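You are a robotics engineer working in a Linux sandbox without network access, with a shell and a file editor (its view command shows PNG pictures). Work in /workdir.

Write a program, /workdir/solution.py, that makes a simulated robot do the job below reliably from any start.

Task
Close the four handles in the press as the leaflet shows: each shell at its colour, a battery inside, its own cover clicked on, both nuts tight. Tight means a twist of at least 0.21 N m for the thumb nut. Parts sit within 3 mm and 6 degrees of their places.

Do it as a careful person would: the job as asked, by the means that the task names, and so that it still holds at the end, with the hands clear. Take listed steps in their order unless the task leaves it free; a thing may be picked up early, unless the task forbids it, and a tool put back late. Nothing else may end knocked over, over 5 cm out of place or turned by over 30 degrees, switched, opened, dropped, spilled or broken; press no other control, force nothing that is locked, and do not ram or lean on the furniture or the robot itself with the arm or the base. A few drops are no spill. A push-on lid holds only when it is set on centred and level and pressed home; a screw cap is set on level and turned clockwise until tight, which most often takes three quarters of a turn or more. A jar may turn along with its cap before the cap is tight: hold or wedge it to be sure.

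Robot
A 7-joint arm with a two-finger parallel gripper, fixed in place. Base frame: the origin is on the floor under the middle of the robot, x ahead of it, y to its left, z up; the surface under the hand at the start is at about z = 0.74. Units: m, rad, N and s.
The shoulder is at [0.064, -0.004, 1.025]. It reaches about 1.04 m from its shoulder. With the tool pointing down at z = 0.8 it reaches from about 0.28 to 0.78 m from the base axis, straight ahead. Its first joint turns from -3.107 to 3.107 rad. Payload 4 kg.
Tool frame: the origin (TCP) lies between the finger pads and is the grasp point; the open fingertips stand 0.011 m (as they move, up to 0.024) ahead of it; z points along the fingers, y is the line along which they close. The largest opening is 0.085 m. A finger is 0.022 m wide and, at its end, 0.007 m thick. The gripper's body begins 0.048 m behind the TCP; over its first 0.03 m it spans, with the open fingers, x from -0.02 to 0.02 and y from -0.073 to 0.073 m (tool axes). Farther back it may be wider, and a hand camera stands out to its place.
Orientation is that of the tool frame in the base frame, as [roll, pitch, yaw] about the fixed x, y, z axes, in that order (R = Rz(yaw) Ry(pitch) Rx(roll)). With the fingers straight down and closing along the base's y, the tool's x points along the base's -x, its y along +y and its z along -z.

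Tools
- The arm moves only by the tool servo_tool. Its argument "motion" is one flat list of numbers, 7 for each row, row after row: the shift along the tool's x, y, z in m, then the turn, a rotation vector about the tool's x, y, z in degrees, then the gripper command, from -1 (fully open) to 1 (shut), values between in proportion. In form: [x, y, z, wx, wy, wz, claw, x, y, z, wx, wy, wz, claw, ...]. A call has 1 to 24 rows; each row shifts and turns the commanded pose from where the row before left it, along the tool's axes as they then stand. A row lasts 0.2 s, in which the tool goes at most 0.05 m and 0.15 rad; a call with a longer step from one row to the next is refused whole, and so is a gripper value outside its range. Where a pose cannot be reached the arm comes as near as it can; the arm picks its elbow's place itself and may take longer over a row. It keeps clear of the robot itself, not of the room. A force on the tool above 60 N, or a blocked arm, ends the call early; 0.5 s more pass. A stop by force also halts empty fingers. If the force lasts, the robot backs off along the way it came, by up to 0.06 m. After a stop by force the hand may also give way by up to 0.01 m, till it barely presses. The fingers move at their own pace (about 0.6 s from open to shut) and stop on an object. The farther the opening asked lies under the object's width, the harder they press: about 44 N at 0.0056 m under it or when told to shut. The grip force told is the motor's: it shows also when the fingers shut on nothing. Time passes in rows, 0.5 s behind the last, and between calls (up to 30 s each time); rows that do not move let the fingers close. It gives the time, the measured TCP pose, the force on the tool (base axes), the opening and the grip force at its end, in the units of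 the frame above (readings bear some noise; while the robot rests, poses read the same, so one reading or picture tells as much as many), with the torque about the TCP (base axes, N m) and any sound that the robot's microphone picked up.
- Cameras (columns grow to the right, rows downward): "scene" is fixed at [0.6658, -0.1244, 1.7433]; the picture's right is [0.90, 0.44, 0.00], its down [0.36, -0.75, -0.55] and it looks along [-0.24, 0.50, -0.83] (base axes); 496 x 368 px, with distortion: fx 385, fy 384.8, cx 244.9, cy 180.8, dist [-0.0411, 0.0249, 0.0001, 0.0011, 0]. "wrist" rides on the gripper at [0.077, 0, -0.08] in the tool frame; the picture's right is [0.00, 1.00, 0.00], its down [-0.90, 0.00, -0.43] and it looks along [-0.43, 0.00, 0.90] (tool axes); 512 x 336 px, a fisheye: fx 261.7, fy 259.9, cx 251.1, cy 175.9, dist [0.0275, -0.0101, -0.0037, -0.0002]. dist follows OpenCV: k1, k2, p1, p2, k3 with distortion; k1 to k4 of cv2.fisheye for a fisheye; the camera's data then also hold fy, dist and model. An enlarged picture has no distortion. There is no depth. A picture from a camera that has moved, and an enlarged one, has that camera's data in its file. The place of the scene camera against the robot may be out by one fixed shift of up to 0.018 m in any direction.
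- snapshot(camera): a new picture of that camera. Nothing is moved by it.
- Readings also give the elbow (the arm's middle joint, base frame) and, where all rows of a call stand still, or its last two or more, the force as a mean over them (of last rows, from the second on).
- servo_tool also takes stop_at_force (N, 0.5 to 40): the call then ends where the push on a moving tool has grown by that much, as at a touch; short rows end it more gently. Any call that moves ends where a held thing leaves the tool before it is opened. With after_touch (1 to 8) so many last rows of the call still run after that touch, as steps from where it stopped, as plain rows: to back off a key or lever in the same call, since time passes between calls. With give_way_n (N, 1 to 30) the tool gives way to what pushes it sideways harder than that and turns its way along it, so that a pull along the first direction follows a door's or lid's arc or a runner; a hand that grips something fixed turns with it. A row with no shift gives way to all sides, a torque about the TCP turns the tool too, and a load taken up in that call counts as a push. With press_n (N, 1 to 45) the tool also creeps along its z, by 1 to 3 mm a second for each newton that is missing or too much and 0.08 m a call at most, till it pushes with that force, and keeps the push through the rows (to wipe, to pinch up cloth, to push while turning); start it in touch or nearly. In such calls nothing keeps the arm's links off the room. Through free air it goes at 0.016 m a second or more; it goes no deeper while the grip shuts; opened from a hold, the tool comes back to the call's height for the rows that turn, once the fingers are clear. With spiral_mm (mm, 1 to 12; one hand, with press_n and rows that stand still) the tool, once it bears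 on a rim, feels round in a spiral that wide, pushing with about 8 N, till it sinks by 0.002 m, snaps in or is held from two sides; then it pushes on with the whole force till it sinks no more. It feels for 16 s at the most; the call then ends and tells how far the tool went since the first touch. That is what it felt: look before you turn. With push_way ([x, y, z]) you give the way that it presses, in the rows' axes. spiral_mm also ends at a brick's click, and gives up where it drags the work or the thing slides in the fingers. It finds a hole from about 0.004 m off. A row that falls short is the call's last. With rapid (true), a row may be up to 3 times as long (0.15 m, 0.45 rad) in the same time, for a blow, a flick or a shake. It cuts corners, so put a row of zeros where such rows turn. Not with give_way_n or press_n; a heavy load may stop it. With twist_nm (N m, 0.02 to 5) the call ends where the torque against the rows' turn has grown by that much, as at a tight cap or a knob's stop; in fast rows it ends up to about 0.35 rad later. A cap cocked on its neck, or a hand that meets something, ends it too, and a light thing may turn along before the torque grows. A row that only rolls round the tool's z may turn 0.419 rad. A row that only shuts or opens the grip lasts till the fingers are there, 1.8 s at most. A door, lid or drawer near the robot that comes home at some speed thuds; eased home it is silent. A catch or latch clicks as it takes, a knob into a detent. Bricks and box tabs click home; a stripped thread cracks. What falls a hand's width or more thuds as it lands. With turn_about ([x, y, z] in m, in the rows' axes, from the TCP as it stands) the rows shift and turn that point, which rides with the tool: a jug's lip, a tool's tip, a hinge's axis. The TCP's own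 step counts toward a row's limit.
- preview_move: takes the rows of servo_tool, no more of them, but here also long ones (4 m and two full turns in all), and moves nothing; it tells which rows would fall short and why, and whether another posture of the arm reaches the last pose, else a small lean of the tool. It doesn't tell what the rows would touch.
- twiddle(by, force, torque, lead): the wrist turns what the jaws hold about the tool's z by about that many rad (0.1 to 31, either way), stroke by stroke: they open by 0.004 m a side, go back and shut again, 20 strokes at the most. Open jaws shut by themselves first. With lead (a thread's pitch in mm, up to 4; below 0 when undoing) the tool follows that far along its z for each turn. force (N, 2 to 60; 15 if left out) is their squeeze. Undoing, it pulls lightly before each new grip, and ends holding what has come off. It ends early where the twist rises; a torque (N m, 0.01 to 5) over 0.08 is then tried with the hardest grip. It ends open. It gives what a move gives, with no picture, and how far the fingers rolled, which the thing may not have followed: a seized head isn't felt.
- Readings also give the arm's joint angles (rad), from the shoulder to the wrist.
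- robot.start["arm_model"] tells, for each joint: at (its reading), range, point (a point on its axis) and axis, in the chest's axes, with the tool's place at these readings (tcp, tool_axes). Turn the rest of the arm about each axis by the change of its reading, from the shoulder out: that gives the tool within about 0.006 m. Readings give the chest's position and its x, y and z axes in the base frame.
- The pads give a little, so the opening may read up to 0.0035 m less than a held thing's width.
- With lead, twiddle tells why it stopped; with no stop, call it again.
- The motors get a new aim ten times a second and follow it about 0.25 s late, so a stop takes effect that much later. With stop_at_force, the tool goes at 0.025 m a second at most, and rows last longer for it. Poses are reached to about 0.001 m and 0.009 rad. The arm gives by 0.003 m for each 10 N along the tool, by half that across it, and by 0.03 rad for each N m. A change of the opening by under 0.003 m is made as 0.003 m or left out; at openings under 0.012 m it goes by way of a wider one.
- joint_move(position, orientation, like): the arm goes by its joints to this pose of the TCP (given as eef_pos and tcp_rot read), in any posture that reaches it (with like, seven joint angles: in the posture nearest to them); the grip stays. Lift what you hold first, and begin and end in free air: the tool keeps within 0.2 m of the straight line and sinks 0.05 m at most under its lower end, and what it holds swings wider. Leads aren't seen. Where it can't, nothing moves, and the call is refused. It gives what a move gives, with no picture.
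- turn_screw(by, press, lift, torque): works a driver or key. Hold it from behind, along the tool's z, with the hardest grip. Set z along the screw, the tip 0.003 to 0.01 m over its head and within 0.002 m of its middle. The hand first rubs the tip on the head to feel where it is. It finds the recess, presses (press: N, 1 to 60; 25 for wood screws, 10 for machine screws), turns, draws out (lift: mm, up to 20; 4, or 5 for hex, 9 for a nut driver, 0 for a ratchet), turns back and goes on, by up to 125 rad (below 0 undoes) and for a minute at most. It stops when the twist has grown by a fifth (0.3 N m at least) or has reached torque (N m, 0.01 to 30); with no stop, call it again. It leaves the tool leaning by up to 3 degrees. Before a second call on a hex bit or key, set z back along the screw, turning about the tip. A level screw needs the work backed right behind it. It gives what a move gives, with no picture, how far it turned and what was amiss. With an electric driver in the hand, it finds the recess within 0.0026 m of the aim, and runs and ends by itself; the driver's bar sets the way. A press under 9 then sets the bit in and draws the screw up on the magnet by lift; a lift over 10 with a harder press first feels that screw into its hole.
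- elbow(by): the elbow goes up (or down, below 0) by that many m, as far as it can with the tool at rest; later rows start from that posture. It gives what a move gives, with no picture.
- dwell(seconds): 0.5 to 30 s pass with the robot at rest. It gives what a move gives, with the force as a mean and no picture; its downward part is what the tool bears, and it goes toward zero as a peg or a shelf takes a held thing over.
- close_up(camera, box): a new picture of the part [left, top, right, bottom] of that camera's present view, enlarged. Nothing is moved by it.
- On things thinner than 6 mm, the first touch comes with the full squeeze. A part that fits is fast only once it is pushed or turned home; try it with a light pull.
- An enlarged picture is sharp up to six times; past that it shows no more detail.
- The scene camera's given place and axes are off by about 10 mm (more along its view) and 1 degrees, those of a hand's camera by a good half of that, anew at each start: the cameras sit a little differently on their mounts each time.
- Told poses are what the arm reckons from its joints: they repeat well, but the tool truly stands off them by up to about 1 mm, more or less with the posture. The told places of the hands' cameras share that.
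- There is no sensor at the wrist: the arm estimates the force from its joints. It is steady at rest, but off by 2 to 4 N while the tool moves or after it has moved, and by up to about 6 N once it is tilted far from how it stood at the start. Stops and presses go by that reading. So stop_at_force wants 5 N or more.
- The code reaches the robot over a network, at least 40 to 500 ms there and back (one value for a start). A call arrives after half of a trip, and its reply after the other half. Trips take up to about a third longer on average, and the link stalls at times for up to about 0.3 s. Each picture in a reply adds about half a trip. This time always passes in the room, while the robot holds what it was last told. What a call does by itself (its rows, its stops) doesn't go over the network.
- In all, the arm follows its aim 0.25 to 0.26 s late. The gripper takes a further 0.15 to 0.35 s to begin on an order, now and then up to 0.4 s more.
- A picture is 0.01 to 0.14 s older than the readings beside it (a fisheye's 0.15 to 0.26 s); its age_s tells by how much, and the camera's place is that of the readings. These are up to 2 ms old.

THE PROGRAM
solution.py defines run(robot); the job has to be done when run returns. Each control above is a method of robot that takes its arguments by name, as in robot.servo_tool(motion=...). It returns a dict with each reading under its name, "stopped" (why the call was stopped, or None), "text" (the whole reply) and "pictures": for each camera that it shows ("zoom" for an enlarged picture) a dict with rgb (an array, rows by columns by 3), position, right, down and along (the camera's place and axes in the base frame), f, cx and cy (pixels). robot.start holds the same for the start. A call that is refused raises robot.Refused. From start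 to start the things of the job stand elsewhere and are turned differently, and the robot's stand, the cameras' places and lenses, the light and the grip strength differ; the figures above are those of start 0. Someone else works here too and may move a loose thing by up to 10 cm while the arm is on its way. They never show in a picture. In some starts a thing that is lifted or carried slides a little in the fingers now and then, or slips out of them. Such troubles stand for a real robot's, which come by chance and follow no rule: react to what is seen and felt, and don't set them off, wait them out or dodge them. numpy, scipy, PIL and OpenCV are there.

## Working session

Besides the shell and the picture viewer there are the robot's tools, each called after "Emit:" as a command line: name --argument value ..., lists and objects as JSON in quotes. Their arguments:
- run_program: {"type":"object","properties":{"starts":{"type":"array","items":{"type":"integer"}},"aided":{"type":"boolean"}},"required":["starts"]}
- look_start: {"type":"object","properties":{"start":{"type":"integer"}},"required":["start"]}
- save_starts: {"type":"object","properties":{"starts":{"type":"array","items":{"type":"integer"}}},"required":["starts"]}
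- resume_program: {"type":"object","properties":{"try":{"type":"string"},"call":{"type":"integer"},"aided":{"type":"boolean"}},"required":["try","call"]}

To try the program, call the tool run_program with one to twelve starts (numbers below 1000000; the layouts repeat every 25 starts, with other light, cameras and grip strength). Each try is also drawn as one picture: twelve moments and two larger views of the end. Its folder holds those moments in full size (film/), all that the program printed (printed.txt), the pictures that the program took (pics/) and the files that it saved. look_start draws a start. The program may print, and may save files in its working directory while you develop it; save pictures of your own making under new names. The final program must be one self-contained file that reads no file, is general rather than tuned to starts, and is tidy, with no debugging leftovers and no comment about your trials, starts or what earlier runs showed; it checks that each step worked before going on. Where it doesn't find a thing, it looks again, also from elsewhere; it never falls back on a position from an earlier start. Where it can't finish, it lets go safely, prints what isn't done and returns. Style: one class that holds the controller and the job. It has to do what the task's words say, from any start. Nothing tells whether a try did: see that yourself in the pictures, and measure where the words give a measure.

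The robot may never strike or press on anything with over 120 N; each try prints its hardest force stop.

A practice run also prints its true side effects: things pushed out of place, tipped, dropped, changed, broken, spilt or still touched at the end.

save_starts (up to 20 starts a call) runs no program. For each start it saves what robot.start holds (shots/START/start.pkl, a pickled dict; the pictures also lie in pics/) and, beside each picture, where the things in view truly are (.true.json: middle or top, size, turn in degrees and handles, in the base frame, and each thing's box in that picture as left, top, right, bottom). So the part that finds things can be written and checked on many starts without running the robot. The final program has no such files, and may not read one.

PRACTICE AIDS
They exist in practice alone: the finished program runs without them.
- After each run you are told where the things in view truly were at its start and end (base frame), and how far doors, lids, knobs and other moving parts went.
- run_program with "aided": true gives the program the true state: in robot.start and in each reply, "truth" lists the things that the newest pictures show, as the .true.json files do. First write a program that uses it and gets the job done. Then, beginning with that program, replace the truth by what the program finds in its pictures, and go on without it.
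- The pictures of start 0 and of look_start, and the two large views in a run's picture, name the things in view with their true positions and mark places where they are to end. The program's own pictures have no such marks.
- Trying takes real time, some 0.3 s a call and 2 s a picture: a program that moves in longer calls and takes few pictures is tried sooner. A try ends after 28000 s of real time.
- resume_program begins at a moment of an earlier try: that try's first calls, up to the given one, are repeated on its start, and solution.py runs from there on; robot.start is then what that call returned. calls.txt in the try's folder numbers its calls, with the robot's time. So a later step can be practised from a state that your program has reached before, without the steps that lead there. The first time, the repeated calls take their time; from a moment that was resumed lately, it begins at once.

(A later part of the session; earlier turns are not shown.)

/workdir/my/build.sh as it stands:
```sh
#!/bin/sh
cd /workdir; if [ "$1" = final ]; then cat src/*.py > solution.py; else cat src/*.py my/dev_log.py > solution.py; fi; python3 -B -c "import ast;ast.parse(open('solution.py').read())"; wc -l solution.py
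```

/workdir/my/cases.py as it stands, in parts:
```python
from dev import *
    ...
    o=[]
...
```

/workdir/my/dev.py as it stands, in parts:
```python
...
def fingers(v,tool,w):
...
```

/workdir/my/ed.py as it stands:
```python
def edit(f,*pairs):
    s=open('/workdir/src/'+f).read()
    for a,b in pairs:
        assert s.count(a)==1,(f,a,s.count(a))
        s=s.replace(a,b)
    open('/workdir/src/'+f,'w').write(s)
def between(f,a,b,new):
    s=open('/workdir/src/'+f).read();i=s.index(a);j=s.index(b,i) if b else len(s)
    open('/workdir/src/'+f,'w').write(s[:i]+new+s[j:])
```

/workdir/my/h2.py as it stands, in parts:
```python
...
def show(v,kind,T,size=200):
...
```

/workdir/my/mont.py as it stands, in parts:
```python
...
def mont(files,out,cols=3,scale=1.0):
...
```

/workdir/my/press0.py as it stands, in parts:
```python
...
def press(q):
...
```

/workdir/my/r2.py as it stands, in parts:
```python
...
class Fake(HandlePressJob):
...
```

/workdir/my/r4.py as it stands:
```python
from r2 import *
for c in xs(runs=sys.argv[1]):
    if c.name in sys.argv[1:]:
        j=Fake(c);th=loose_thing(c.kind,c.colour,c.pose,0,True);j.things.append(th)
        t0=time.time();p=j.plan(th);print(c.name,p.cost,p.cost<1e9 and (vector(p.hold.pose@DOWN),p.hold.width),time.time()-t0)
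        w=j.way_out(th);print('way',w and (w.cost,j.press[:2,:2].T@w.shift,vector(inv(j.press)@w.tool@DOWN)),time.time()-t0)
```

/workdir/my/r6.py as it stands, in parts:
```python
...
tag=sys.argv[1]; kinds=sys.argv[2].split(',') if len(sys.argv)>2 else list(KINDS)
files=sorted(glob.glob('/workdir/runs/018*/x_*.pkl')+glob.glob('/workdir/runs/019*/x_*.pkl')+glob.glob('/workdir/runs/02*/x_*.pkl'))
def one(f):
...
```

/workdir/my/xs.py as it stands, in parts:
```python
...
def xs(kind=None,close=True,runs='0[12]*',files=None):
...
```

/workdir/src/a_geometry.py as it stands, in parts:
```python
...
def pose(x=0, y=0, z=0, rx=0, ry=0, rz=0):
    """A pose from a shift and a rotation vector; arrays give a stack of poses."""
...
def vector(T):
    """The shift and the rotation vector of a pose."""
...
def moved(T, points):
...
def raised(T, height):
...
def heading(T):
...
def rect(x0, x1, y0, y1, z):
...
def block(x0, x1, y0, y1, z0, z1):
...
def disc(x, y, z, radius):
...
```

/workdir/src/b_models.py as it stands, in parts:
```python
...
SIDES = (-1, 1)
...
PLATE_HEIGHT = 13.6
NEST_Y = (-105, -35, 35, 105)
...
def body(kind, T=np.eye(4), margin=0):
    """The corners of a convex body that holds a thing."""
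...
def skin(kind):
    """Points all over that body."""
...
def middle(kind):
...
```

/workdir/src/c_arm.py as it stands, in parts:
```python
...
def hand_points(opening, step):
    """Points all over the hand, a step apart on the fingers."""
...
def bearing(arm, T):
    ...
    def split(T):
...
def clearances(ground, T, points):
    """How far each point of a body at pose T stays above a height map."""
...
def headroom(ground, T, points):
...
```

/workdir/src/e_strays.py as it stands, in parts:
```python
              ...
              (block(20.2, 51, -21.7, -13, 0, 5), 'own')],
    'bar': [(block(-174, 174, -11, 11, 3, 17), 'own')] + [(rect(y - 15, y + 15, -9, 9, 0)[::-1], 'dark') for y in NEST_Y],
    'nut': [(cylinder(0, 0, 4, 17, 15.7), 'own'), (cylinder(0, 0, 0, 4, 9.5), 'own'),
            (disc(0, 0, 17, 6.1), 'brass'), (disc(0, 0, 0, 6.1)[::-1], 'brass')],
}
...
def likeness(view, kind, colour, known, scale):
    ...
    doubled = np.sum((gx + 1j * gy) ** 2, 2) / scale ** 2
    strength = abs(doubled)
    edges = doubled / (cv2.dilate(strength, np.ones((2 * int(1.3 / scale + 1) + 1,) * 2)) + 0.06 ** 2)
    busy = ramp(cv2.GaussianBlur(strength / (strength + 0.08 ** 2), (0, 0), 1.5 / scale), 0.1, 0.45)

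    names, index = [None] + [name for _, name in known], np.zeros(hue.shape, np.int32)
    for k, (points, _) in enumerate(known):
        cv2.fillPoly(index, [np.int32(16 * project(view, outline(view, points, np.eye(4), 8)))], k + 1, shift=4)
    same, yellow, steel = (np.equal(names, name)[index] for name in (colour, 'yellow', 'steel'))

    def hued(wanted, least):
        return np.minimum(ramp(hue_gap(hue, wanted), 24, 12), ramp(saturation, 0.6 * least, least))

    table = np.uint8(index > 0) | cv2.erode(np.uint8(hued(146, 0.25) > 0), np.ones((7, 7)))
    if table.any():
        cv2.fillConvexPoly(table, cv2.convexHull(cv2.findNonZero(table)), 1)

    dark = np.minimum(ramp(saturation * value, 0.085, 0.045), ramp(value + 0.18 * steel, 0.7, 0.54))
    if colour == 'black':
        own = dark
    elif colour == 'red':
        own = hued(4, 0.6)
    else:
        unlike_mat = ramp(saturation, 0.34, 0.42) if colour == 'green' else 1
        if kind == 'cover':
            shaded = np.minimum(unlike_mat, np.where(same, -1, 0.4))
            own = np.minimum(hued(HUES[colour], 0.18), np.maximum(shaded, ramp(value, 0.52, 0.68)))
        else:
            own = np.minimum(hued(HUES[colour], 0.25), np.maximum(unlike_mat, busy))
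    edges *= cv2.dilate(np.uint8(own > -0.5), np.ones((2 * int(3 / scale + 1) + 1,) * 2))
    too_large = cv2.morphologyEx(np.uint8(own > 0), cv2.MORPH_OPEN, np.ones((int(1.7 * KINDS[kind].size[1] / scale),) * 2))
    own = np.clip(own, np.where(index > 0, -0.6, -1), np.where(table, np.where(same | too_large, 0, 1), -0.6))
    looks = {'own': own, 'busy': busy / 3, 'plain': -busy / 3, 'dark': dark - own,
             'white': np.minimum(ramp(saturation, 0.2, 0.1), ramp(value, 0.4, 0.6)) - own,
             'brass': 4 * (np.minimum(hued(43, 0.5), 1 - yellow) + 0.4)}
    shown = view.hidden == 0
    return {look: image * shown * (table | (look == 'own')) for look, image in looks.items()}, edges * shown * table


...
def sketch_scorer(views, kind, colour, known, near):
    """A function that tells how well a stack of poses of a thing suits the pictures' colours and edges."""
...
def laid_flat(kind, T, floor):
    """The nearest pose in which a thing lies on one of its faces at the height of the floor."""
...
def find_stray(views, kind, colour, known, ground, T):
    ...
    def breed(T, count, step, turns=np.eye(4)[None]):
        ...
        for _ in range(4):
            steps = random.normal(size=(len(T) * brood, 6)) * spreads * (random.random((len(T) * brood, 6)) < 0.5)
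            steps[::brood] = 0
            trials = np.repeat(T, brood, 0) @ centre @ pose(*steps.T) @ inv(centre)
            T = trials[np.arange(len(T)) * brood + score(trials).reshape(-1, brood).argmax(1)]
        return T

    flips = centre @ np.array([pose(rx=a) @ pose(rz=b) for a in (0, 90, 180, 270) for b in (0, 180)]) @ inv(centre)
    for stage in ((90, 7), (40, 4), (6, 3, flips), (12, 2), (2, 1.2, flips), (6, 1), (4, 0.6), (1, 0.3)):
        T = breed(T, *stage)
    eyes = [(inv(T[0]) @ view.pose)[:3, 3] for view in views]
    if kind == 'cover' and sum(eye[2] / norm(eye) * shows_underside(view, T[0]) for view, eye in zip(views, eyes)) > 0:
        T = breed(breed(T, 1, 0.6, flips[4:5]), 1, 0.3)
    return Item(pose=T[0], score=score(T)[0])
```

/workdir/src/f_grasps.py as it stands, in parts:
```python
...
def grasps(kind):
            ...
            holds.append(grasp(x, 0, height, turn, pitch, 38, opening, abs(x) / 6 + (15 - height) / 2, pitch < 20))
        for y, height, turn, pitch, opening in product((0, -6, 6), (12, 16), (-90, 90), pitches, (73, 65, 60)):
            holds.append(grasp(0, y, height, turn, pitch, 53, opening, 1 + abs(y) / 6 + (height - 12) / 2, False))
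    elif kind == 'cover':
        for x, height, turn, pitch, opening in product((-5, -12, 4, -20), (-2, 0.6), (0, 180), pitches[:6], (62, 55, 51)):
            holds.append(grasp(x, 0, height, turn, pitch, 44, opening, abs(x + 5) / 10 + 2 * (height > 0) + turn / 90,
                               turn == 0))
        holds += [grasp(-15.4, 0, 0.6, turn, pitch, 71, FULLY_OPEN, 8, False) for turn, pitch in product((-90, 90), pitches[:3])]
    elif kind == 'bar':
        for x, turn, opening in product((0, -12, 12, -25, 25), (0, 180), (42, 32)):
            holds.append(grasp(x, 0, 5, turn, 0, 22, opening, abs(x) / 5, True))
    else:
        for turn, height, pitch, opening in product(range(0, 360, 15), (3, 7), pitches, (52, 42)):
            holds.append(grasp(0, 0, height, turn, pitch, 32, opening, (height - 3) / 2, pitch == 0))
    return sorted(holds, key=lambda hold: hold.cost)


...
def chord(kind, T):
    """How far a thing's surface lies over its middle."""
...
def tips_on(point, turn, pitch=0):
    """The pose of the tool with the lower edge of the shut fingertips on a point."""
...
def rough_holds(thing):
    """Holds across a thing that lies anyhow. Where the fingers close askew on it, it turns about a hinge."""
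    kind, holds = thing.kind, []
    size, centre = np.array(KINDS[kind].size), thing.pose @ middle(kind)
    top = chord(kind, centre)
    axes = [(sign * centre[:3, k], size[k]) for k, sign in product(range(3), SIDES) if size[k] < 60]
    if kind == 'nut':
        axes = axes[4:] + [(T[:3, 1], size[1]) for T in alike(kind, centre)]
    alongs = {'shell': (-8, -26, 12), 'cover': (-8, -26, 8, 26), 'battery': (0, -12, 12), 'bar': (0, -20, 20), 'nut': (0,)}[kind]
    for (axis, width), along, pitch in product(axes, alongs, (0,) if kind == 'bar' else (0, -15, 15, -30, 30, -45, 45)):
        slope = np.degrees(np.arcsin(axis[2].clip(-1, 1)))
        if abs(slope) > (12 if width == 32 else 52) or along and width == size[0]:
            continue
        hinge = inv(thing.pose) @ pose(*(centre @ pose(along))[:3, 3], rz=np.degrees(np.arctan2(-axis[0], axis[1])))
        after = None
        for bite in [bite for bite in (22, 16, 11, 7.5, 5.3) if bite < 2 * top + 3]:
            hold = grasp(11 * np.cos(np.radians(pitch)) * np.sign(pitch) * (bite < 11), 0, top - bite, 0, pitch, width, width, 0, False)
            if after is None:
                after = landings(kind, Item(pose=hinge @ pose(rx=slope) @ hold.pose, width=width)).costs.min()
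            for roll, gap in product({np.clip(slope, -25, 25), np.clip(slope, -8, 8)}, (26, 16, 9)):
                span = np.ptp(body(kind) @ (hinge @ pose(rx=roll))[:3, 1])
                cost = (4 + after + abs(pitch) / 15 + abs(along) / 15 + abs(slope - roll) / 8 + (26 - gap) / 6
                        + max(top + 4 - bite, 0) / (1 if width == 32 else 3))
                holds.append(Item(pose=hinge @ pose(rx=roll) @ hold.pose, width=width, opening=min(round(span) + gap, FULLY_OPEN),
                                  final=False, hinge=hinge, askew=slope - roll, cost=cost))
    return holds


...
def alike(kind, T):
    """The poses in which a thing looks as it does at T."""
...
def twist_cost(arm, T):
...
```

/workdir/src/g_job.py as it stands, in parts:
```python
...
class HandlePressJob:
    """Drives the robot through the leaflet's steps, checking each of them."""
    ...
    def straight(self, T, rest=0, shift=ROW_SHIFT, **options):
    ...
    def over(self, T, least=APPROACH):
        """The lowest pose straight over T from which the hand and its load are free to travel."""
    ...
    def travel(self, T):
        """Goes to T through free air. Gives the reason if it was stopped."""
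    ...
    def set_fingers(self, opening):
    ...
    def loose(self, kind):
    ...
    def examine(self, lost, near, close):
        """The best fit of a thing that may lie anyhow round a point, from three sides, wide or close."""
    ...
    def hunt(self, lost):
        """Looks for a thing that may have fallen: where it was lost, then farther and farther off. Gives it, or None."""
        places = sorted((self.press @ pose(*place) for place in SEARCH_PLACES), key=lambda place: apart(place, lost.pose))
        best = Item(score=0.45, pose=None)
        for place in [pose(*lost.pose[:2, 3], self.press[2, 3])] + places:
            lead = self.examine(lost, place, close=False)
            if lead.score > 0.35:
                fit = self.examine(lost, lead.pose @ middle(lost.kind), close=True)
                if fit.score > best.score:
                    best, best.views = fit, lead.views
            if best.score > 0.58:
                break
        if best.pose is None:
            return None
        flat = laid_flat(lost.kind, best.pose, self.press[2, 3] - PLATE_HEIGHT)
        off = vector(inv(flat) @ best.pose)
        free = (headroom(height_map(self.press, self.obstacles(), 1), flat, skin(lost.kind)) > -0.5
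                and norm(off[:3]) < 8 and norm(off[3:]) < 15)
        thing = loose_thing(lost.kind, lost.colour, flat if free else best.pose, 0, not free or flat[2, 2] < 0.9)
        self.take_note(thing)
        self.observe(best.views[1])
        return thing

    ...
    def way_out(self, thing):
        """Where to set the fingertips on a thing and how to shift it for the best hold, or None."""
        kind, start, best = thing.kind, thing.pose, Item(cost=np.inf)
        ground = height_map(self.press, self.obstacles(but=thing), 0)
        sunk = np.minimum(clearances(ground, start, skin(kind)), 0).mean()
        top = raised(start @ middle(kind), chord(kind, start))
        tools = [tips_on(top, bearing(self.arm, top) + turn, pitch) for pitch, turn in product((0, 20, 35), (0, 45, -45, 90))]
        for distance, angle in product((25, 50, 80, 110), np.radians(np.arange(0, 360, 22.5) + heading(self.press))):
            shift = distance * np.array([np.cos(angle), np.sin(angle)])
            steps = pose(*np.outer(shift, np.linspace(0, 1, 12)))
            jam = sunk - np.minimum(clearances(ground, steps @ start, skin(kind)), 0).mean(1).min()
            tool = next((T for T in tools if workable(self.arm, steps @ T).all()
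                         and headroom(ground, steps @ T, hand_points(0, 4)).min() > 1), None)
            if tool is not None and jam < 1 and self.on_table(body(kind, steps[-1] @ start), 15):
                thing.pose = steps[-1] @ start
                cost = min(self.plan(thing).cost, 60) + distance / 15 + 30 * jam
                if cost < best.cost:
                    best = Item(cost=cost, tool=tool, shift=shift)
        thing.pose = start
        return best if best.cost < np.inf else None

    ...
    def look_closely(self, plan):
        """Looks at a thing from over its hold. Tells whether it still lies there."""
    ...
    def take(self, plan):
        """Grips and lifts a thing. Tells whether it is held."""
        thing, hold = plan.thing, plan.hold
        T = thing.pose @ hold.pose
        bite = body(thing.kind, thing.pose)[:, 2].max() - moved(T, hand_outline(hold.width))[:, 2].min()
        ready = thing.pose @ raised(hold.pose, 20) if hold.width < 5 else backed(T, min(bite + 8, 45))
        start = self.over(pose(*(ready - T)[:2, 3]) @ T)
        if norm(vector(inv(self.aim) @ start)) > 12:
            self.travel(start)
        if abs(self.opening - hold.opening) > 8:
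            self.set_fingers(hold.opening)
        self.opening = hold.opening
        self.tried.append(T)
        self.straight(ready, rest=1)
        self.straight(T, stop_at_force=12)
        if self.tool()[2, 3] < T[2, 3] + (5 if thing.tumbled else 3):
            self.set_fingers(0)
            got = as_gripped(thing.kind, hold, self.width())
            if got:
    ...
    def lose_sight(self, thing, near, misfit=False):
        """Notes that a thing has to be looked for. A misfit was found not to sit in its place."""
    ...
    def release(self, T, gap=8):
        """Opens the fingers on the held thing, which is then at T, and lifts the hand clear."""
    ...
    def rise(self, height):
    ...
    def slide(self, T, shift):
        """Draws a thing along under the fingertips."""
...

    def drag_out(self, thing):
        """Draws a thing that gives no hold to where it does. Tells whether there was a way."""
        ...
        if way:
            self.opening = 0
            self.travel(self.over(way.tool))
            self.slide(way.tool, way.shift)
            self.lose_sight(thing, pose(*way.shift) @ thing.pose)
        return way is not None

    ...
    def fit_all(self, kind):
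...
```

```bash
cd /workdir/my; W=150 ./lg 024_start104 552 558 ; W=170 ./lg 024_start106 230 236;  W=170 ./lg 024_start104 471 477; python3 v1.py 024_start104:551 024_start106:229 024_start106:290 | cut -c1-250
```

```text
 552 1393.5 . servo 18 [-64.6 1.9 109.3 -0. -0.2 7. ] w=0.0 F=[-1.4 -0.7 -1.6] q3=0.44 q56=-0.3,1.0 q7=0.27
 553 1394.8 . servo 3 [-64.4 1.9 109.5 -0. -0.3 7. ] w=0.0 F=[-1.6 -0.6 -1.6] q3=0.44 q56=-0.3,1.0 q7=0.27
 554 1396.0 . servo 3 [-64.2 1.5 59.2 -0. -0.2 7. ] w=0.0 F=[-1.8 0. 0.1] q3=0.42 q56=-0.4,0.8 q7=0.32
 555 1397.2 . servo 2 {'stop_at_force': 7} [-64.5 2.1 45.8 -0. -0.2 7. ] w=0.0 F=[-0.5 -0.6 0. ] q3=0.41 q56=-0.4,0.8 q7=0.33
 556 1398.5 . servo 3 {'press_n': 8, 'push_way': [-0.0, -1.2246467991473532e-16, 1.0]} [-64.6 2.3 40.6 0.1 -0.2 7. ] w=0.0 F=[-1.8 -2.2 7.4] q3=0.41 q
 557 1400.2 . servo 6 {'press_n': 8, 'push_way': [-0.0, -1.2246467991473532e-16, 1.0]} [-84.8 1.4 41. -0.1 -1.1 6.9] w=0.0 F=[2.7 1.1 7.3] q3=0.40 q56
 558 1402.1 . servo 6 [-88.2 2.4 80.2 0.1 -0.2 7.3] w=0.0 F=[-1.6 -0.5 -2.6] q3=0.42 q56=-0.3,0.8 q7=0.30
 558 1402.1 forget <red bar gone tumbled [-55.5 1.4 12.4 -76.2 -0. 90.9]>
 558 1402.1 < drag_out True (6.5s)
 558 1402.1 > recover
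 558 1402.1 > hunt <red bar lost [-80.5 1.4 12.4 -76.2 -0. 90.9]>
 230 554.2 . servo 24 [-117. -21.3 78. 8. 0. -55.7] w=85.3 F=[0.8 2.2 0.4] q3=0.40 q56=-0.6,0.6 q7=-0.22
 231 555.6 . servo 3 [-117. -21.3 78.1 8. 0. -55.7] w=69.8 F=[0.7 2.2 0.4] q3=0.40 q56=-0.6,0.6 q7=-0.22
 232 556.9 . servo 4 [-117.3 -20.3 43.9 8. 0. -55.7] w=69.8 F=[0.6 1.5 0.8] q3=0.32 q56=-0.6,0.5 q7=-0.14
 233 558.5 . servo 3 {'stop_at_force': 12} [-114.5 -18.7 17.2 7.9 0. -55.7] w=69.8 F=[0.5 0.8 0.4] q3=0.25 q56=-0.7,0.4 q7=-0.09
 234 559.6 . servo 3 [-116.2 -19.8 23.3 7.6 -0.2 -56. ] w=20.9 F=[-3. -2.5 13.8] q3=0.28 q56=-0.7,0.4 q7=-0.12 stopped=stopped in row 1: the force on the tool passed its 
 235 561.7 . servo 3 [-114.3 -19.1 23.6 7.8 -0.4 -55.8] w=69.8 F=[1.4 1.5 0.5] q3=0.27 q56=-0.7,0.4 q7=-0.11
 236 562.9 . servo 3 [-115.2 -19.3 38.6 8.4 0.1 -55.3] w=69.8 F=[ 1. 0.8 -1. ] q3=0.29 q56=-0.7,0.5 q7=-0.12
 471 1187.6 observe (5.4s) {'shell': 0, 'battery': 0, 'cover': 1, 'bar': 1, 'nut': 2}
 472 1194.4 . servo 4 [ -83.7 239.1 22.1 -0.1 -0. -180. ] w=62.4 F=[-1.6 0.2 -0.2] q3=-0.12 q56=0.1,0.9 q7=2.49
 473 1195.5 . servo 2 {'stop_at_force': 12} [ -84.7 239.3 8.8 0. 0. -180. ] w=62.4 F=[-0.9 -0.1 -0.1] q3=-0.12 q56=0.1,0.8 q7=2.49
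 474 1197.8 . servo 3 [ -81.8 238.3 15.2 -0.2 0.3 -180. ] w=0.0 F=[-0.7 -1.8 9. ] q3=-0.12 q56=0.1,0.8 q7=2.49
 475 1200.0 . servo 3 [-81.5 238.5 14.7 -0.2 0.3 179.9] w=62.0 F=[-0.7 0.2 -1.1] q3=-0.12 q56=0.1,0.8 q7=2.49
 476 1201.0 . servo 2 [-83.7 239. 22.5 -0. -0.2 179.9] w=62.0 F=[-0.5 -0.1 -1.2] q3=-0.13 q56=0.1,0.9 q7=2.49
 477 1202.4 . servo 4 [-84.1 239. 69.1 -0.1 -0.2 179.9] w=62.0 F=[-1.4 -1. -1.3] q3=-0.15 q56=0.1,1.0 q7=2.49
 477 1202.4 forget <pink cover gone [ -89.2 239.3 -13.6 0. 0. -179.9]>
 477 1202.4 < take False (0.1s)
 477 1202.4 > recover
 477 1202.4 > hunt <pink cover lost [ -89.2 239.3 -13.6 0. 0. -179.9]>
24s104_551 1.09 [-55.51   1.43  12.42 -58.61 -59.6   75.97] {'name': 'clamp bar', 'centre': [0.371, 0.393, 0.762], 'size': [0.348, 0.022, 0.017], 'yaw': -44.0, 'tilt': 0, 'foot_top_z': [0.754, 0.771]}
24s106_229 1.17 [-95.71 -37.84  -4.15  22.8  -11.86 -54.41] {'name': 'pink handle cover', 'centre': [0.408, 0.24, 0.752], 'size': [0.102, 0.044, 0.006], 'yaw': -10.0, 'tilt': 24, 'foot_top_z': [0.74, 0.763]}
24s106_290 0.39 [ -12.68 -138.48   25.62   60.86    9.26    6.03] {'name': 'green handle cover', 'centre': [0.545, 0.239, 0.778], 'size': [0.102, 0.044, 0.006], 'yaw': 55.0, 'tilt': 113, 'foot_top_z': [0.753, 0.803]}
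```

View /workdir/my/tmp.png

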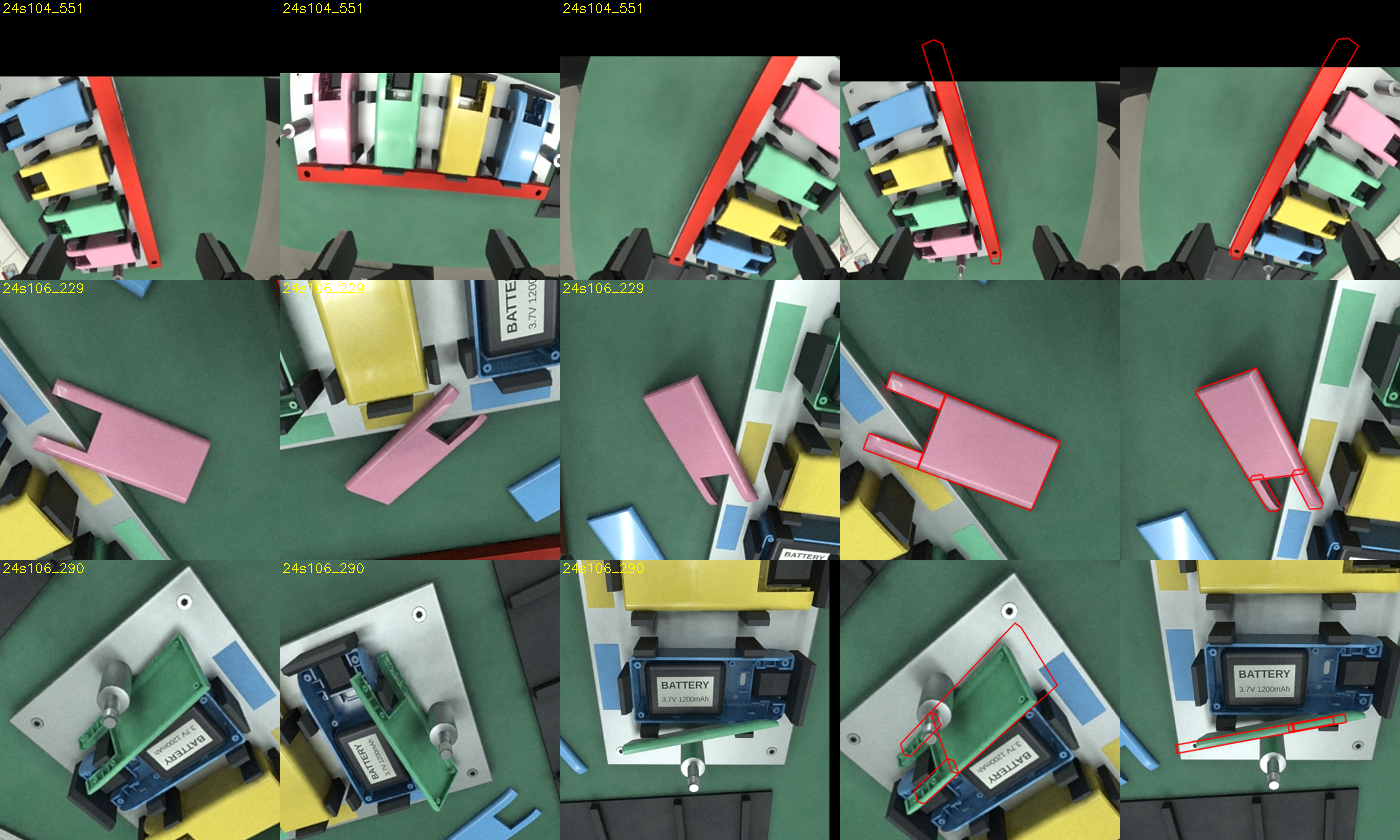

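```bash
cd /workdir/my; cat r5.py; cat > v3.py <<'E'
from r2 import *
import r2
run,n=sys.argv[1].split(':')
c=next(xs(close=None,files=[f'/workdir/runs/{run}/x_{n}.pkl']))
maps=[]
G=HandlePressJob.examine.__globals__
_l=G['likeness']
def lk(*a):
    o=_l(*a); maps.append(o[0]['own']); return o
G['likeness']=lk
_fs=G['find_stray']; keep={}
def fs(views,kind,colour,known,ground,T):
    keep.update(known=known,ground=ground); return _fs(views,kind,colour,known,ground,T)
G['find_stray']=fs
j=Fake(c); f=j.examine(c.lost,c.near,c.close)
print(f.score,vector(inv(j.press)@f.pose))
mid=pose(*np.array(c.t['centre'])*1e3)
rnd=np.random.default_rng(1)
T=pose(*(np.array(c.t['centre'])*1e3)[:,None]+rnd.normal(size=(3,600))*1.5,rz=c.t['yaw']+rnd.choice((0,180),600))@pose(rx=c.t['tilt']*rnd.choice((-1,1),600),ry=rnd.normal(size=600)*5)@inv(middle(c.kind))
g=_fs(f.views,c.kind,c.colour,keep['known'],keep['ground'],T)
print('from truth',g.score,vector(inv(j.press)@g.pose),(g.pose@middle(c.kind)-mid)[:3,3])
ims=[cv2.resize(cv2.cvtColor(np.uint8((m+1)*127),cv2.COLOR_GRAY2BGR),(330,330)) for m in maps[:3]]+[show(v,c.kind,g.pose,330) for v in c.views]
mont(ims,'/workdir/my/tmp.png',3)
E
python3 v3.py 024_start106:290
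```

```text
from r2 import *
import dev
ims=[];lk=dev.likeness
def spy(view,*a):
    o=lk(view,*a);im=view.lens['rgb'][:,:,::-1].copy();im[...,2]=np.clip(128+127*o[0]['own'],0,255);ims.append(cv2.resize(im,(im.shape[1]*300//im.shape[0],300)));return o
dev.likeness=spy
for cl in (True,False):
  for c in xs(close=cl,runs='018_start84'):
    if c.name in sys.argv[1:]:
        j=Fake(c);f=j.examine(c.lost,c.near,c.close);print(c.name,f.score,vector(inv(j.press)@f.pose))
mont(ims[::3],'tmp.png',3)
0.387108345600464 [ -12.68 -138.48   25.62   60.86    9.26    6.03]
from truth 0.5330651175235618 [  -1.61 -136.84   24.69   60.1     9.26    6.06] [ 1.34 -3.85  1.42]
```

View /workdir/my/tmp.png

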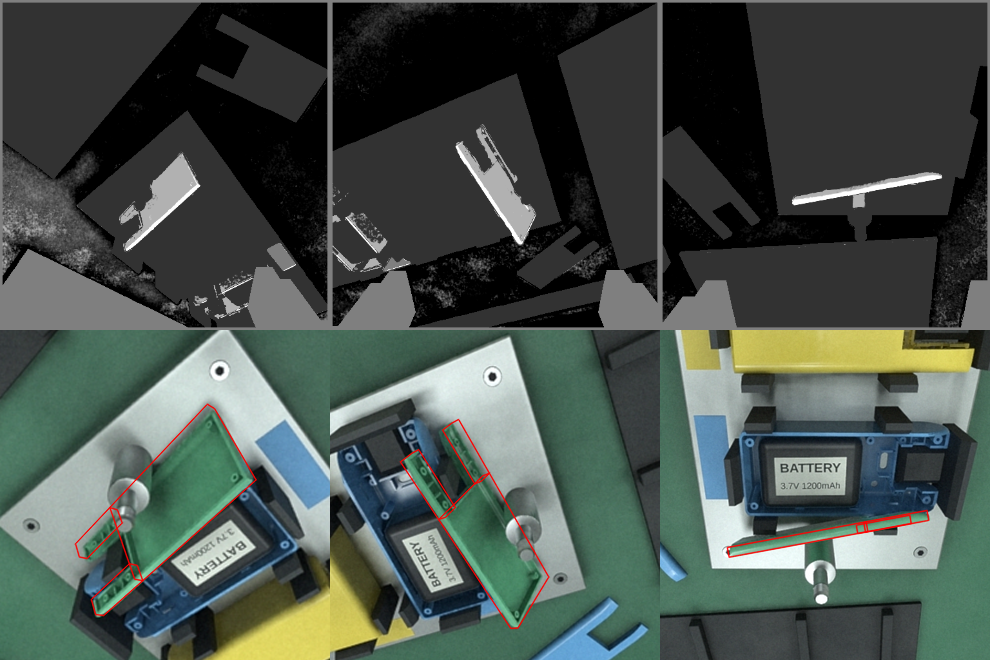

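```bash
cd /workdir/my; python3 - <<'E'
from ed import *
edit('e_strays.py',
("""    'bar': [(block(-174, 174, -11, 11, 3, 17), 'own')] + [(rect(y - 15, y + 15, -9, 9, 0)[::-1], 'dark') for y in NEST_Y],
""","""    'bar': [(block(-174, 174, -11, 11, 3, 17), 'own')] + [(rect(y - 15, y + 15, -9, 9, 0)[::-1], 'dark') for y in NEST_Y]
           + [(disc(158 * s, 0, z, 5.1)[::way], 'dark') for s in SIDES for z, way in ((17, 1), (3, -1))],
"""),
("""    same, yellow, steel = (np.equal(names, name)[index] for name in (colour, 'yellow', 'steel'))
""","""    same, yellow, steel, black = (np.equal(names, name)[index] for name in (colour, 'yellow', 'steel', 'black'))
"""),
("'dark': dark - own,","'dark': np.minimum(dark - own, 2 * ~black),"),
("""    for stage in ((90, 7), (40, 4), (6, 3, flips), (12, 2), (2, 1.2, flips), (6, 1), (4, 0.6), (1, 0.3)):
""","""    slides = pose(np.linspace(-1, 1, 9) * (length / 20 + 8))
    for stage in ((90, 7), (40, 4), (6, 3, flips), (12, 2), (2, 1.2, slides), (2, 1.2, flips), (6, 1), (1, 0.6, slides), (4, 0.6), (1, 0.3)):
"""))
edit('f_grasps.py',
("""        for bite in [bite for bite in (22, 16, 11, 7.5, 5.3) if bite < 2 * top + 3]:
""","""        for bite in (22, 16, 11, 7.5, 5.3):
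"""),
("""                span = np.ptp(body(kind) @ (hinge @ pose(rx=roll))[:3, 1])
""","""                dip = width / 2 * abs(np.sin(np.radians(slope - roll)))
                if not 5 < bite - dip * (kind == 'cover') < 2 * top + 3:
                    continue
                span = np.ptp(body(kind) @ (hinge @ pose(rx=roll))[:3, 1])
"""))
edit('g_job.py',
("best = Item(score=0.45, pose=None)","best = Item(score=0.3, pose=None)"),
("if lead.score > 0.35:","if lead.score > 0.3:"),
("if best.score > 0.58:","if best.score > 0.5:"),
("""        T = thing.pose @ hold.pose
        bite =""","""        T = raised(thing.pose @ hold.pose, -1.5 * (thing.kind == 'cover' and hold.hinge is None and hold.height > 0))
        bite ="""),
("""            self.set_fingers(0)
            got = as""","""            self.set_fingers(max(hold.width - 8, 0) if thing.kind == 'cover' else 0)
            got = as"""),
('''        """Where to set the fingertips on a thing and how to shift it for the best hold, or None."""
''','''        """Where to set the fingertips on a thing, or round an end of the bar, and how to shift it for the best hold, or None."""
'''),
("""        tools = [tips_on(top, bearing(self.arm, top) + turn, pitch) for pitch, turn in product((0, 20, 35), (0, 45, -45, 90))]
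""","""        if kind == 'bar':
            opening, tools = 36, [tips_on(raised(top @ pose(s * x), -11), heading(start) + turn)
                                  for x, s, turn in product((70, 140, 150, 162), SIDES, (0, 180))]
        else:
            opening, tools = 0, [tips_on(top, bearing(self.arm, top) + turn, pitch) for pitch, turn in product((0, 20, 35), (0, 45, -45, 90))]
"""),
("headroom(ground, steps @ T, hand_points(0, 4)).min() > 1","headroom(ground, steps @ T, hand_points(opening, 4)).min() > 1"),
("best = Item(cost=cost, tool=tool, shift=shift)","best = Item(cost=cost, tool=tool, opening=opening, shift=shift)"),
("""    def drag_out(self, thing):""",'''    def pull(self, T, shift):
        """Draws a thing along between the fingers."""
        opening = self.opening
        self.straight(raised(T, 20))
        if not self.straight(T, stop_at_force=10):
            self.set_fingers(0)
            self.straight(pose(*shift, 3) @ T, stop_at_force=25)
            self.set_fingers(opening)
        self.rise(45)

    def drag_out(self, thing):'''),
("""            self.opening = 0
            self.travel(self.over(way.tool))
            self.slide(way.tool, way.shift)
""","""            self.opening = way.opening
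            self.travel(self.over(way.tool))
            (self.pull if way.opening else self.slide)(way.tool, way.shift)
"""))
E
python3 r2.py '024_start10[46]' 24s104_551 24s104_570 24s106_290 24s106_229;  python3 r2.py '021_start102' 21s102_652 21s102_632; python3 r4.py 024_start106 24s106_229; grep -n "FORCED\|forced" ../runs/024_start104/log.txt | awk '{print $2}' | tr '\n' ' '; ls ../runs/024_start104/s_5[34]* ../runs/024_start106/s_2[17]*;  grep "FORCED" ../runs/024_start106/log.txt | awk '{print $1}' | tr '\n' ' '
```

```text
24s104_551 red bar 1.09->1.07 at [-64.   1.  14.] err [-3.3  5.8  6.5] tilt 76/0 7s
24s104_570 red bar 1.10->1.09 at [-64.   2.  14.] err [-4.3  6.3  6.3] tilt 75/0 7s
24s106_229 pin cover 1.17->1.17 at [-97. -39.  -1.] err [-0.6 -1.2 -0.1] tilt 25/24 5s
24s106_290 gre cover 0.39->0.43 at [  -1. -139.   26.] err [ 1.3 -3.9  1.3] tilt 61/113 5s
21s102_632 red bar 1.33->1.33 at [-76.  -0.  37.] err [24.1  1.9  8.6] tilt 74/12 4s
21s102_652 red bar 1.35->1.34 at [-84.  -1.  32.] err [17.1  0.5  3.1] tilt 14/12 4s
24s106_229 32.102890458405085 (array([-15.4 ,   2.16,  17.48,  -6.28,  -6.28, -89.84]), 71) 0.21033620834350586
way (np.float64(17.67740011082518), array([-23.1 ,  -9.57]), array([-96.74, -38.56,  25.88,  -0.  ,   0.  , -10.48])) 5.9408485889434814
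77 92 171 248 300 537 ../runs/024_start104/s_539.pkl
../runs/024_start106/s_217.pkl
../runs/024_start106/s_278.pkl
151 215 276 348 374 459 609 774 
```

```bash
cd /workdir/my; python3 v3.py 024_start104:551; cp tmp.png tmp1.png; python3 v3.py 021_start102:652; python3 -c "
import cv2,numpy as np
cv2.imwrite('tmp.png',np.hstack([cv2.imread('tmp1.png'),cv2.imread('tmp.png')]))"
```

```text
1.0740682429361517 [-55.54   1.39  12.27  59.19 -58.15 -74.67]
from truth 1.4192456184833924 [-62.85  -4.18   0.73  -6.33  -6.37  90.83] [0.42 1.72 1.32]
1.337605221719538 [ -82.63    0.28   23.64   18.49   10.02 -172.73]
from truth 1.5313695101390774 [ -81.93    0.35   23.91   18.54    9.99 -172.75] [17.75  0.55  3.38]
```

View /workdir/my/tmp.png

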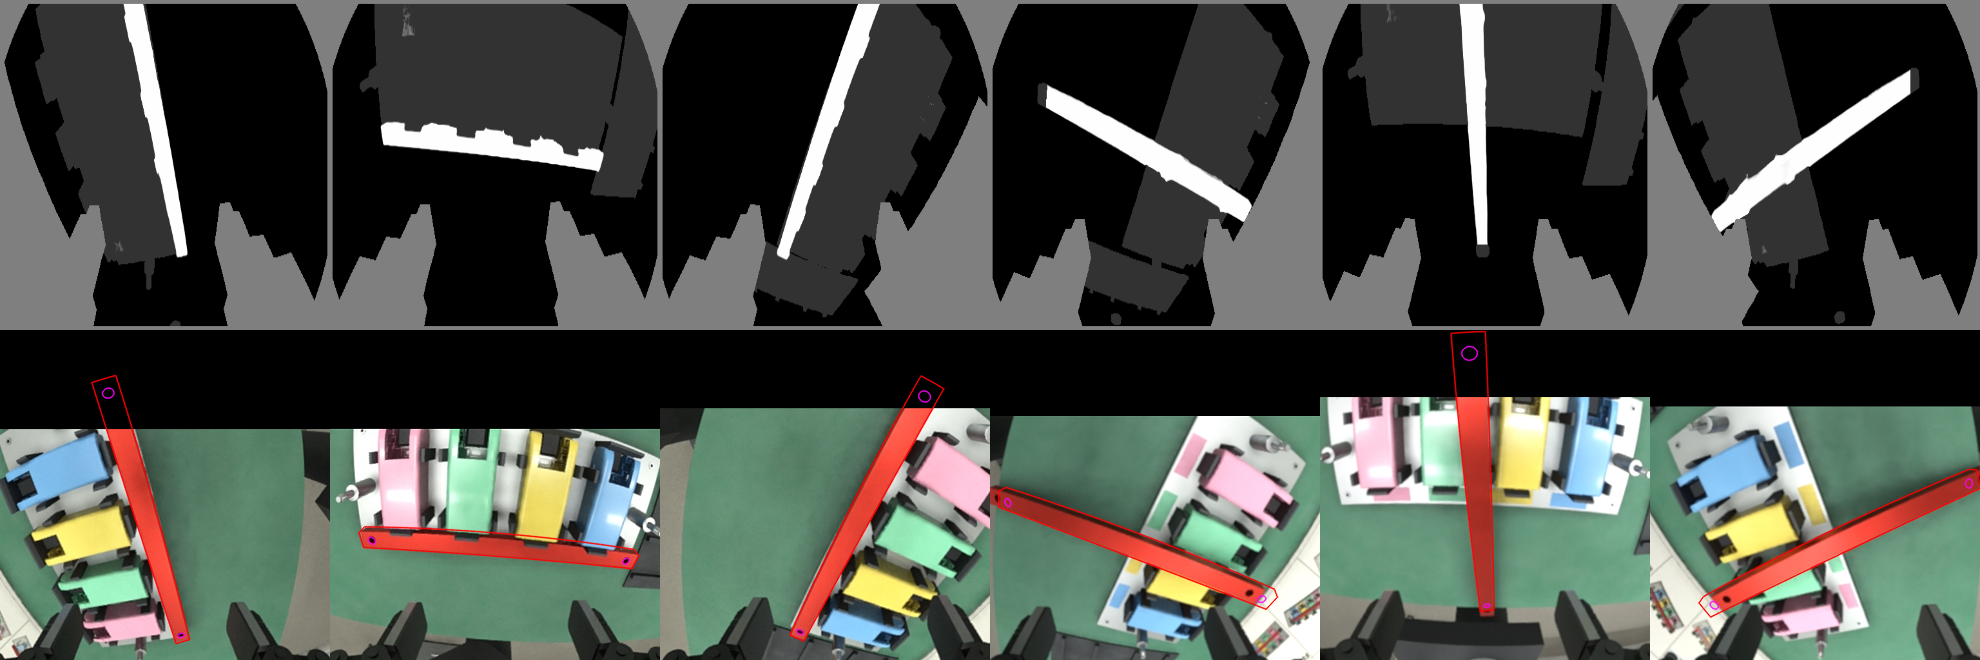

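```bash
cd /workdir/my; python3 - <<'E'
from ed import *
edit('e_strays.py',
("""        cv2.fillConvexPoly(table, cv2.convexHull(cv2.findNonZero(table)), 1)
""","""        rim = cv2.convexHull(cv2.findNonZero(table))
        cv2.fillConvexPoly(table, rim, 1)
        cv2.polylines(table, [rim], True, 1, 1 if colour == 'black' else int(70 / scale))
"""),
("""    for stage in ((90, 7), (40, 4), (6, 3, flips), (12, 2), (2, 1.2, slides), (2, 1.2, flips), (6, 1), (1, 0.6, slides), (4, 0.6), (1, 0.3)):
        T = breed(T, *stage)
""","""    for stage in ((90, 7), (40, 4), (6, 3, flips), (12, 2), (2, 1.2, slides)):
        T = breed(T, *stage)
    floors = ground.frame[2, 3] - np.array([0, PLATE_HEIGHT])
    flat = [laid_flat(kind, turned, floor) for turned, floor in product(breed(T, 1, 1)[0] @ flips, floors)]
    T = np.concatenate([breed(T, 2, 1.2, flips), breed(np.array(flat), 8, 1.2)])
    for stage in ((6, 1), (1, 0.6, slides), (4, 0.6), (1, 0.3)):
        T = breed(T, *stage)
"""))
E
python3 r2.py '024_start10[46]' 24s104_551 24s104_570 24s106_290 24s106_229;  python3 r2.py '021_start102' 21s102_652 21s102_632; sed -i "s#glob.glob('/workdir/runs/02\*/x_\*.pkl'))#glob.glob('/workdir/runs/020*/x_*.pkl'))#" r6.py; grep -n "^files" r6.py
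```

```text
24s104_551 red bar 1.09->1.07 at [-64. -12.  15.] err [ 6.5 -3.7  6.7] tilt 76/0 6s
24s104_570 red bar 1.10->1.09 at [-64.   2.  14.] err [-4.3  6.4  6.2] tilt 75/0 8s
24s106_229 pin cover 1.17->1.17 at [-97. -39.  -1.] err [-0.7 -1.2 -0.2] tilt 25/24 7s
24s106_290 gre cover 0.39->0.43 at [  -1. -139.   26.] err [ 1.3 -3.9  1.5] tilt 61/113 7s
21s102_632 red bar 1.33->1.39 at [-101.   -4.   29.] err [-0.5 -1.3  0.2] tilt 13/12 4s
21s102_652 red bar 1.35->1.42 at [-102.   -2.   28.] err [-0.9 -1.1 -1.2] tilt 13/12 4s
6:files=sorted(glob.glob('/workdir/runs/018*/x_*.pkl')+glob.glob('/workdir/runs/019*/x_*.pkl')+glob.glob('/workdir/runs/020*/x_*.pkl'))
```

```bash
cd /workdir/my; cat > v4.py <<'E'
from r2 import *
run,n=sys.argv[1].split(':')
c=next(xs(close=None,files=[f'/workdir/runs/{run}/x_{n}.pkl']))
G=HandlePressJob.examine.__globals__
_fs=G['find_stray']; keep={}
def fs(views,kind,colour,known,ground,T):
    keep.update(known=known,ground=ground,T=T); return _fs(views,kind,colour,known,ground,T)
G['find_stray']=fs
j=Fake(c); f=j.examine(c.lost,c.near,c.close)
suits=sketch_scorer(f.views,c.kind,c.colour,keep['known'],keep['T'].mean(0))
print(vector(inv(j.press)@pose(*keep['T'].mean(0)[:3,3])))
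Ts=np.array([f.pose,j.press@pose(-62.85,-4.18,0.73,-6.33,-6.37,90.83),j.press@pose(-62.85,-4.18,0.2,0,0,90.9),laid_flat('bar',f.pose@middle('bar')@pose(rx=90)@inv(middle('bar')),j.press[2,3]),laid_flat('bar',f.pose@middle('bar')@pose(rx=-90)@inv(middle('bar')),j.press[2,3])])
centre=middle(c.kind);inside = moved(centre @ np.diag([0.7, 0.7, 0.7, 1]) @ inv(centre), skin(c.kind)[::3])
print(suits(Ts),np.clip(clearances(keep['ground'],Ts,inside),-8,0).mean(1)/4,[vector(inv(j.press)@T) for T in Ts])
E
python3 v4.py 024_start104:551
```

```text
[-63.96   1.87  46.09   0.     0.   -44.98]
[1.07 1.06 0.84 0.93 0.56] [0. 0. 0. 0. 0.] [array([-55.31, -12.18,  12.41, -58.06, -59.19,  76.22]), array([-62.85,  -4.18,   0.73,  -6.33,  -6.37,  90.83]), array([-62.85,  -4.18,   0.2 ,   0.  ,   0.  ,  90.9 ]), array([-63.54, -12.32,   0.  ,   0.  ,  -0.  ,  90.97]), array([ -63.54,  -12.32,   17.  , -126.2 , -128.35,   -0.  ])]
```

```bash
cd /workdir/my; python3 - <<'E'
from ed import *
edit('g_job.py',
("tips_on(raised(top @ pose(s * x), -11), heading(start) + turn)","tips_on(raised(centre @ pose(s * x), -4), heading(start) + turn)"),
("""        top = raised(start @ middle(kind), chord(kind, start))
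""","""        centre = start @ middle(kind)
        top = raised(centre, chord(kind, start))
"""))
E
cat > t_bar.py <<'E'
def TEST(job):
    job.fit_all('bar')
E
python3 rs.py 024_start104 539 t_bar.py
```

```text
2007 solution.py
saved state
```

Emit:
resume_program --try "024_start104" --call 545 --aided true

```text
start 104: the program ran to its end; ended at 1415 s after 28 calls; force stops 0; side effects: none; picture: runs/025_start104/film.png
truly, at the start (base frame, m): pink handle shell middle [0.321, 0.664, 0.754], turned 29.0 degrees; battery pack middle [0.071, 0.457, 0.752], turned -75.0 degrees; green handle shell middle [0.159, 0.564, 0.754], turned 45.0 degrees; battery pack middle [0.5, 0.521, 0.752], turned -89.0 degrees; yellow handle shell middle [0.198, 0.725, 0.754], turned -91.0 degrees; battery pack middle [0.443, 0.155, 0.752], turned 69.0 degrees; blue handle shell middle [0.031, 0.686, 0.754], turned -146.0 degrees; battery pack middle [0.562, 0.013, 0.752], turned 136.0 degrees; clamp bar middle [0.277, 0.327, 0.748], turned -36.0 degrees; pink handle cover middle [0.588, 0.177, 0.756], turned 46.0 degrees; green handle cover middle [0.687, 0.28, 0.756], turned 46.0 degrees; yellow handle cover middle [0.533, 0.229, 0.756], turned 46.0 degrees; blue handle cover middle [0.633, 0.333, 0.756], turned 46.0 degrees; thumb nut middle [0.091, 0.758, 0.748], turned -131.0 degrees; cover rest middle [0.611, 0.256, 0.746], turned -44.0 degrees
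truly, at the end (base frame, m):
```

```bash
cd /workdir/my; W=150 ./lg 025_start104 551 560; ./ev 025_start104; grep "inspect\|sits" ../runs/025_start104/log.txt
```

```text
 551 1368.1 EXAMINE close red bar score=1.23 [-128. -4. -3.7] tilt=11
 551 1368.1 take_note <red bar loose [-128. -4. -13.6 0. 0. -89.5]>
 551 1368.1 observe (2.1s) {'shell': 0, 'battery': 0, 'cover': 0, 'bar': 1, 'nut': 2}
 551 1368.1 < hunt <red bar loose [-128. -4. -13.6 0. 0. -89.5]> (12.3s)
 551 1368.1 < recover True (12.3s)
 551 1368.1 > fit_one plan(<red bar loose [-128. -4. -13.6 0. 0. -89.5]> hold=[ -0. -0. 28.9 -0. -0. 180. ] 5 w=22 open=42 goal=True cost=0.5)
 552 1375.5 . servo 8 [-128.9 75.8 74.9 0.1 0.2 90.5] w=56.0 F=[-0.7 -1. -0.1] q3=0.05 q56=-0.0,0.8 q7=1.31
 553 1375.5 observe (1.9s) {'shell': 0, 'battery': 0, 'cover': 0, 'bar': 1, 'nut': 2}
 554 1378.9 . servo 6 [-129.1 -3.5 75.6 0. 0.2 90.5] w=56.0 F=[-1.2 -0.5 -1.3] q3=0.04 q56=-0.0,0.7 q7=1.47
 555 1380.5 . servo 3 [-129.1 -3.5 75.5 0. 0.2 90.5] w=42.0 F=[-1.3 -0.7 -1.2] q3=0.04 q56=-0.0,0.7 q7=1.47
 556 1381.9 . servo 4 [-130. -4.3 35.2 0.1 0.2 90.5] w=42.0 F=[-0.9 -1.1 -1.5] q3=0.03 q56=-0.0,0.6 q7=1.47
 557 1383.3 . servo 3 {'stop_at_force': 12} [-129.7 -3.6 15.3 0. 0.2 90.6] w=42.0 F=[-1.8 -1.3 0. ] q3=0.04 q56=-0.0,0.6 q7=1.49
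 558 1385.1 . servo 3 [-129.2 -3.5 15.1 0.1 0.2 90.5] w=22.0 F=[-2.8 -1.3 -0.4] q3=0.04 q56=-0.0,0.6 q7=1.49
 559 1386.6 . servo 4 [-129. -2.9 50.8 -0. 0.2 90.6] w=22.0 F=[-0.2 -1.6 -4.4] q3=0.04 q56=-0.0,0.7 q7=1.48
 559 1386.6 < take True (0.2s)
 559 1386.6 > insert [ -4. -0. 34. 0. 0. -90.]
 560 1389.7 . servo 12 [-4.6 0.1 99. 0.1 0.2 90.1] w=22.0 F=[-1.7 -0.9 -3.4] q3=0.06 q56=-0.0,1.0 q7=1.49
551 EXAMINE close red bar score=1.23 [-128. -4. -3.7] tilt=11
553 <red bar [-128.9 -3.3 -13.6 0. 0. -89.5]> hold=[-0. -0. 28.9 -0. -0. 180. ] 5 w=22 open=42 goal=True cost=0.5)
 566 1414.4     > sits <red bar loose [ -4.  -0.  34.   0.   0. -90.]> [ -4.  -0.  34.   0.   0. -90.]
 567 1414.4       inspect bar [-0.  -0.2 -2.1  0.   0.4 -0.3] share=1.00 shown=0.65 (0.1s)
 567 1414.4     < sits True (0.1s)
```

```bash
cd /workdir/my; cat > t_bar2.py <<'E'
def TEST(job):
    bar = job.loose('bar')[0]
    plan = job.plan(bar); job.look_closely(plan); plan = job.plan(bar); job.take(plan)
    G = min(alike('bar', job.press @ pose(-63.5, 0, 26, rz=90)), key=lambda T: twist_cost(job.arm, T @ plan.hold.pose))
    job.travel(raised(G @ plan.hold.pose, 40)); job.straight(G @ plan.hold.pose, stop_at_force=10)
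    job.release(G); job.lose_sight(bar, G)
    job.fit_all('bar')
E
ls ../runs/024_start111/s_*; grep -n "FORCED\|> fit_one plan(<red" ../runs/024_start111/log.txt | cut -c1-60
```

```text
../runs/024_start111/s_017.pkl
../runs/024_start111/s_030.pkl
../runs/024_start111/s_044.pkl
../runs/024_start111/s_061.pkl
../runs/024_start111/s_075.pkl
../runs/024_start111/s_089.pkl
../runs/024_start111/s_102.pkl
../runs/024_start111/s_115.pkl
../runs/024_start111/s_130.pkl
../runs/024_start111/s_151.pkl
../runs/024_start111/s_170.pkl
../runs/024_start111/s_179.pkl
../runs/024_start111/s_191.pkl
../runs/024_start111/s_199.pkl
../runs/024_start111/s_211.pkl
../runs/024_start111/s_231.pkl
../runs/024_start111/s_250.pkl
../runs/024_start111/s_269.pkl
../runs/024_start111/s_282.pkl
../runs/024_start111/s_296.pkl
../runs/024_start111/s_328.pkl
../runs/024_start111/s_339.pkl
170:  72  211.8     . servo 3  [-135.1  251.    36.8   -0.  
431: 177  424.0     . servo 23  [ 11.  -66.  101.8  -0.3  -0
616: 269  628.8 > fit_one plan(<red bar loose [-224.8   -3.8
634: 280  651.8     . servo 5  [-4.1  0.1 88.4  0.3  0.1 89.
746: 337  929.0     . servo 5  [  -4.  -158.3   87.3   -0.4 
```

```bash
cd /workdir/my; grep  "FORCED" ../runs/024_start111/log.txt | awk '{print $1}'; python3 rs.py 024_start111 269 t_bar2.py
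```

```text
72
177
280
337
2007 solution.py
saved state
```

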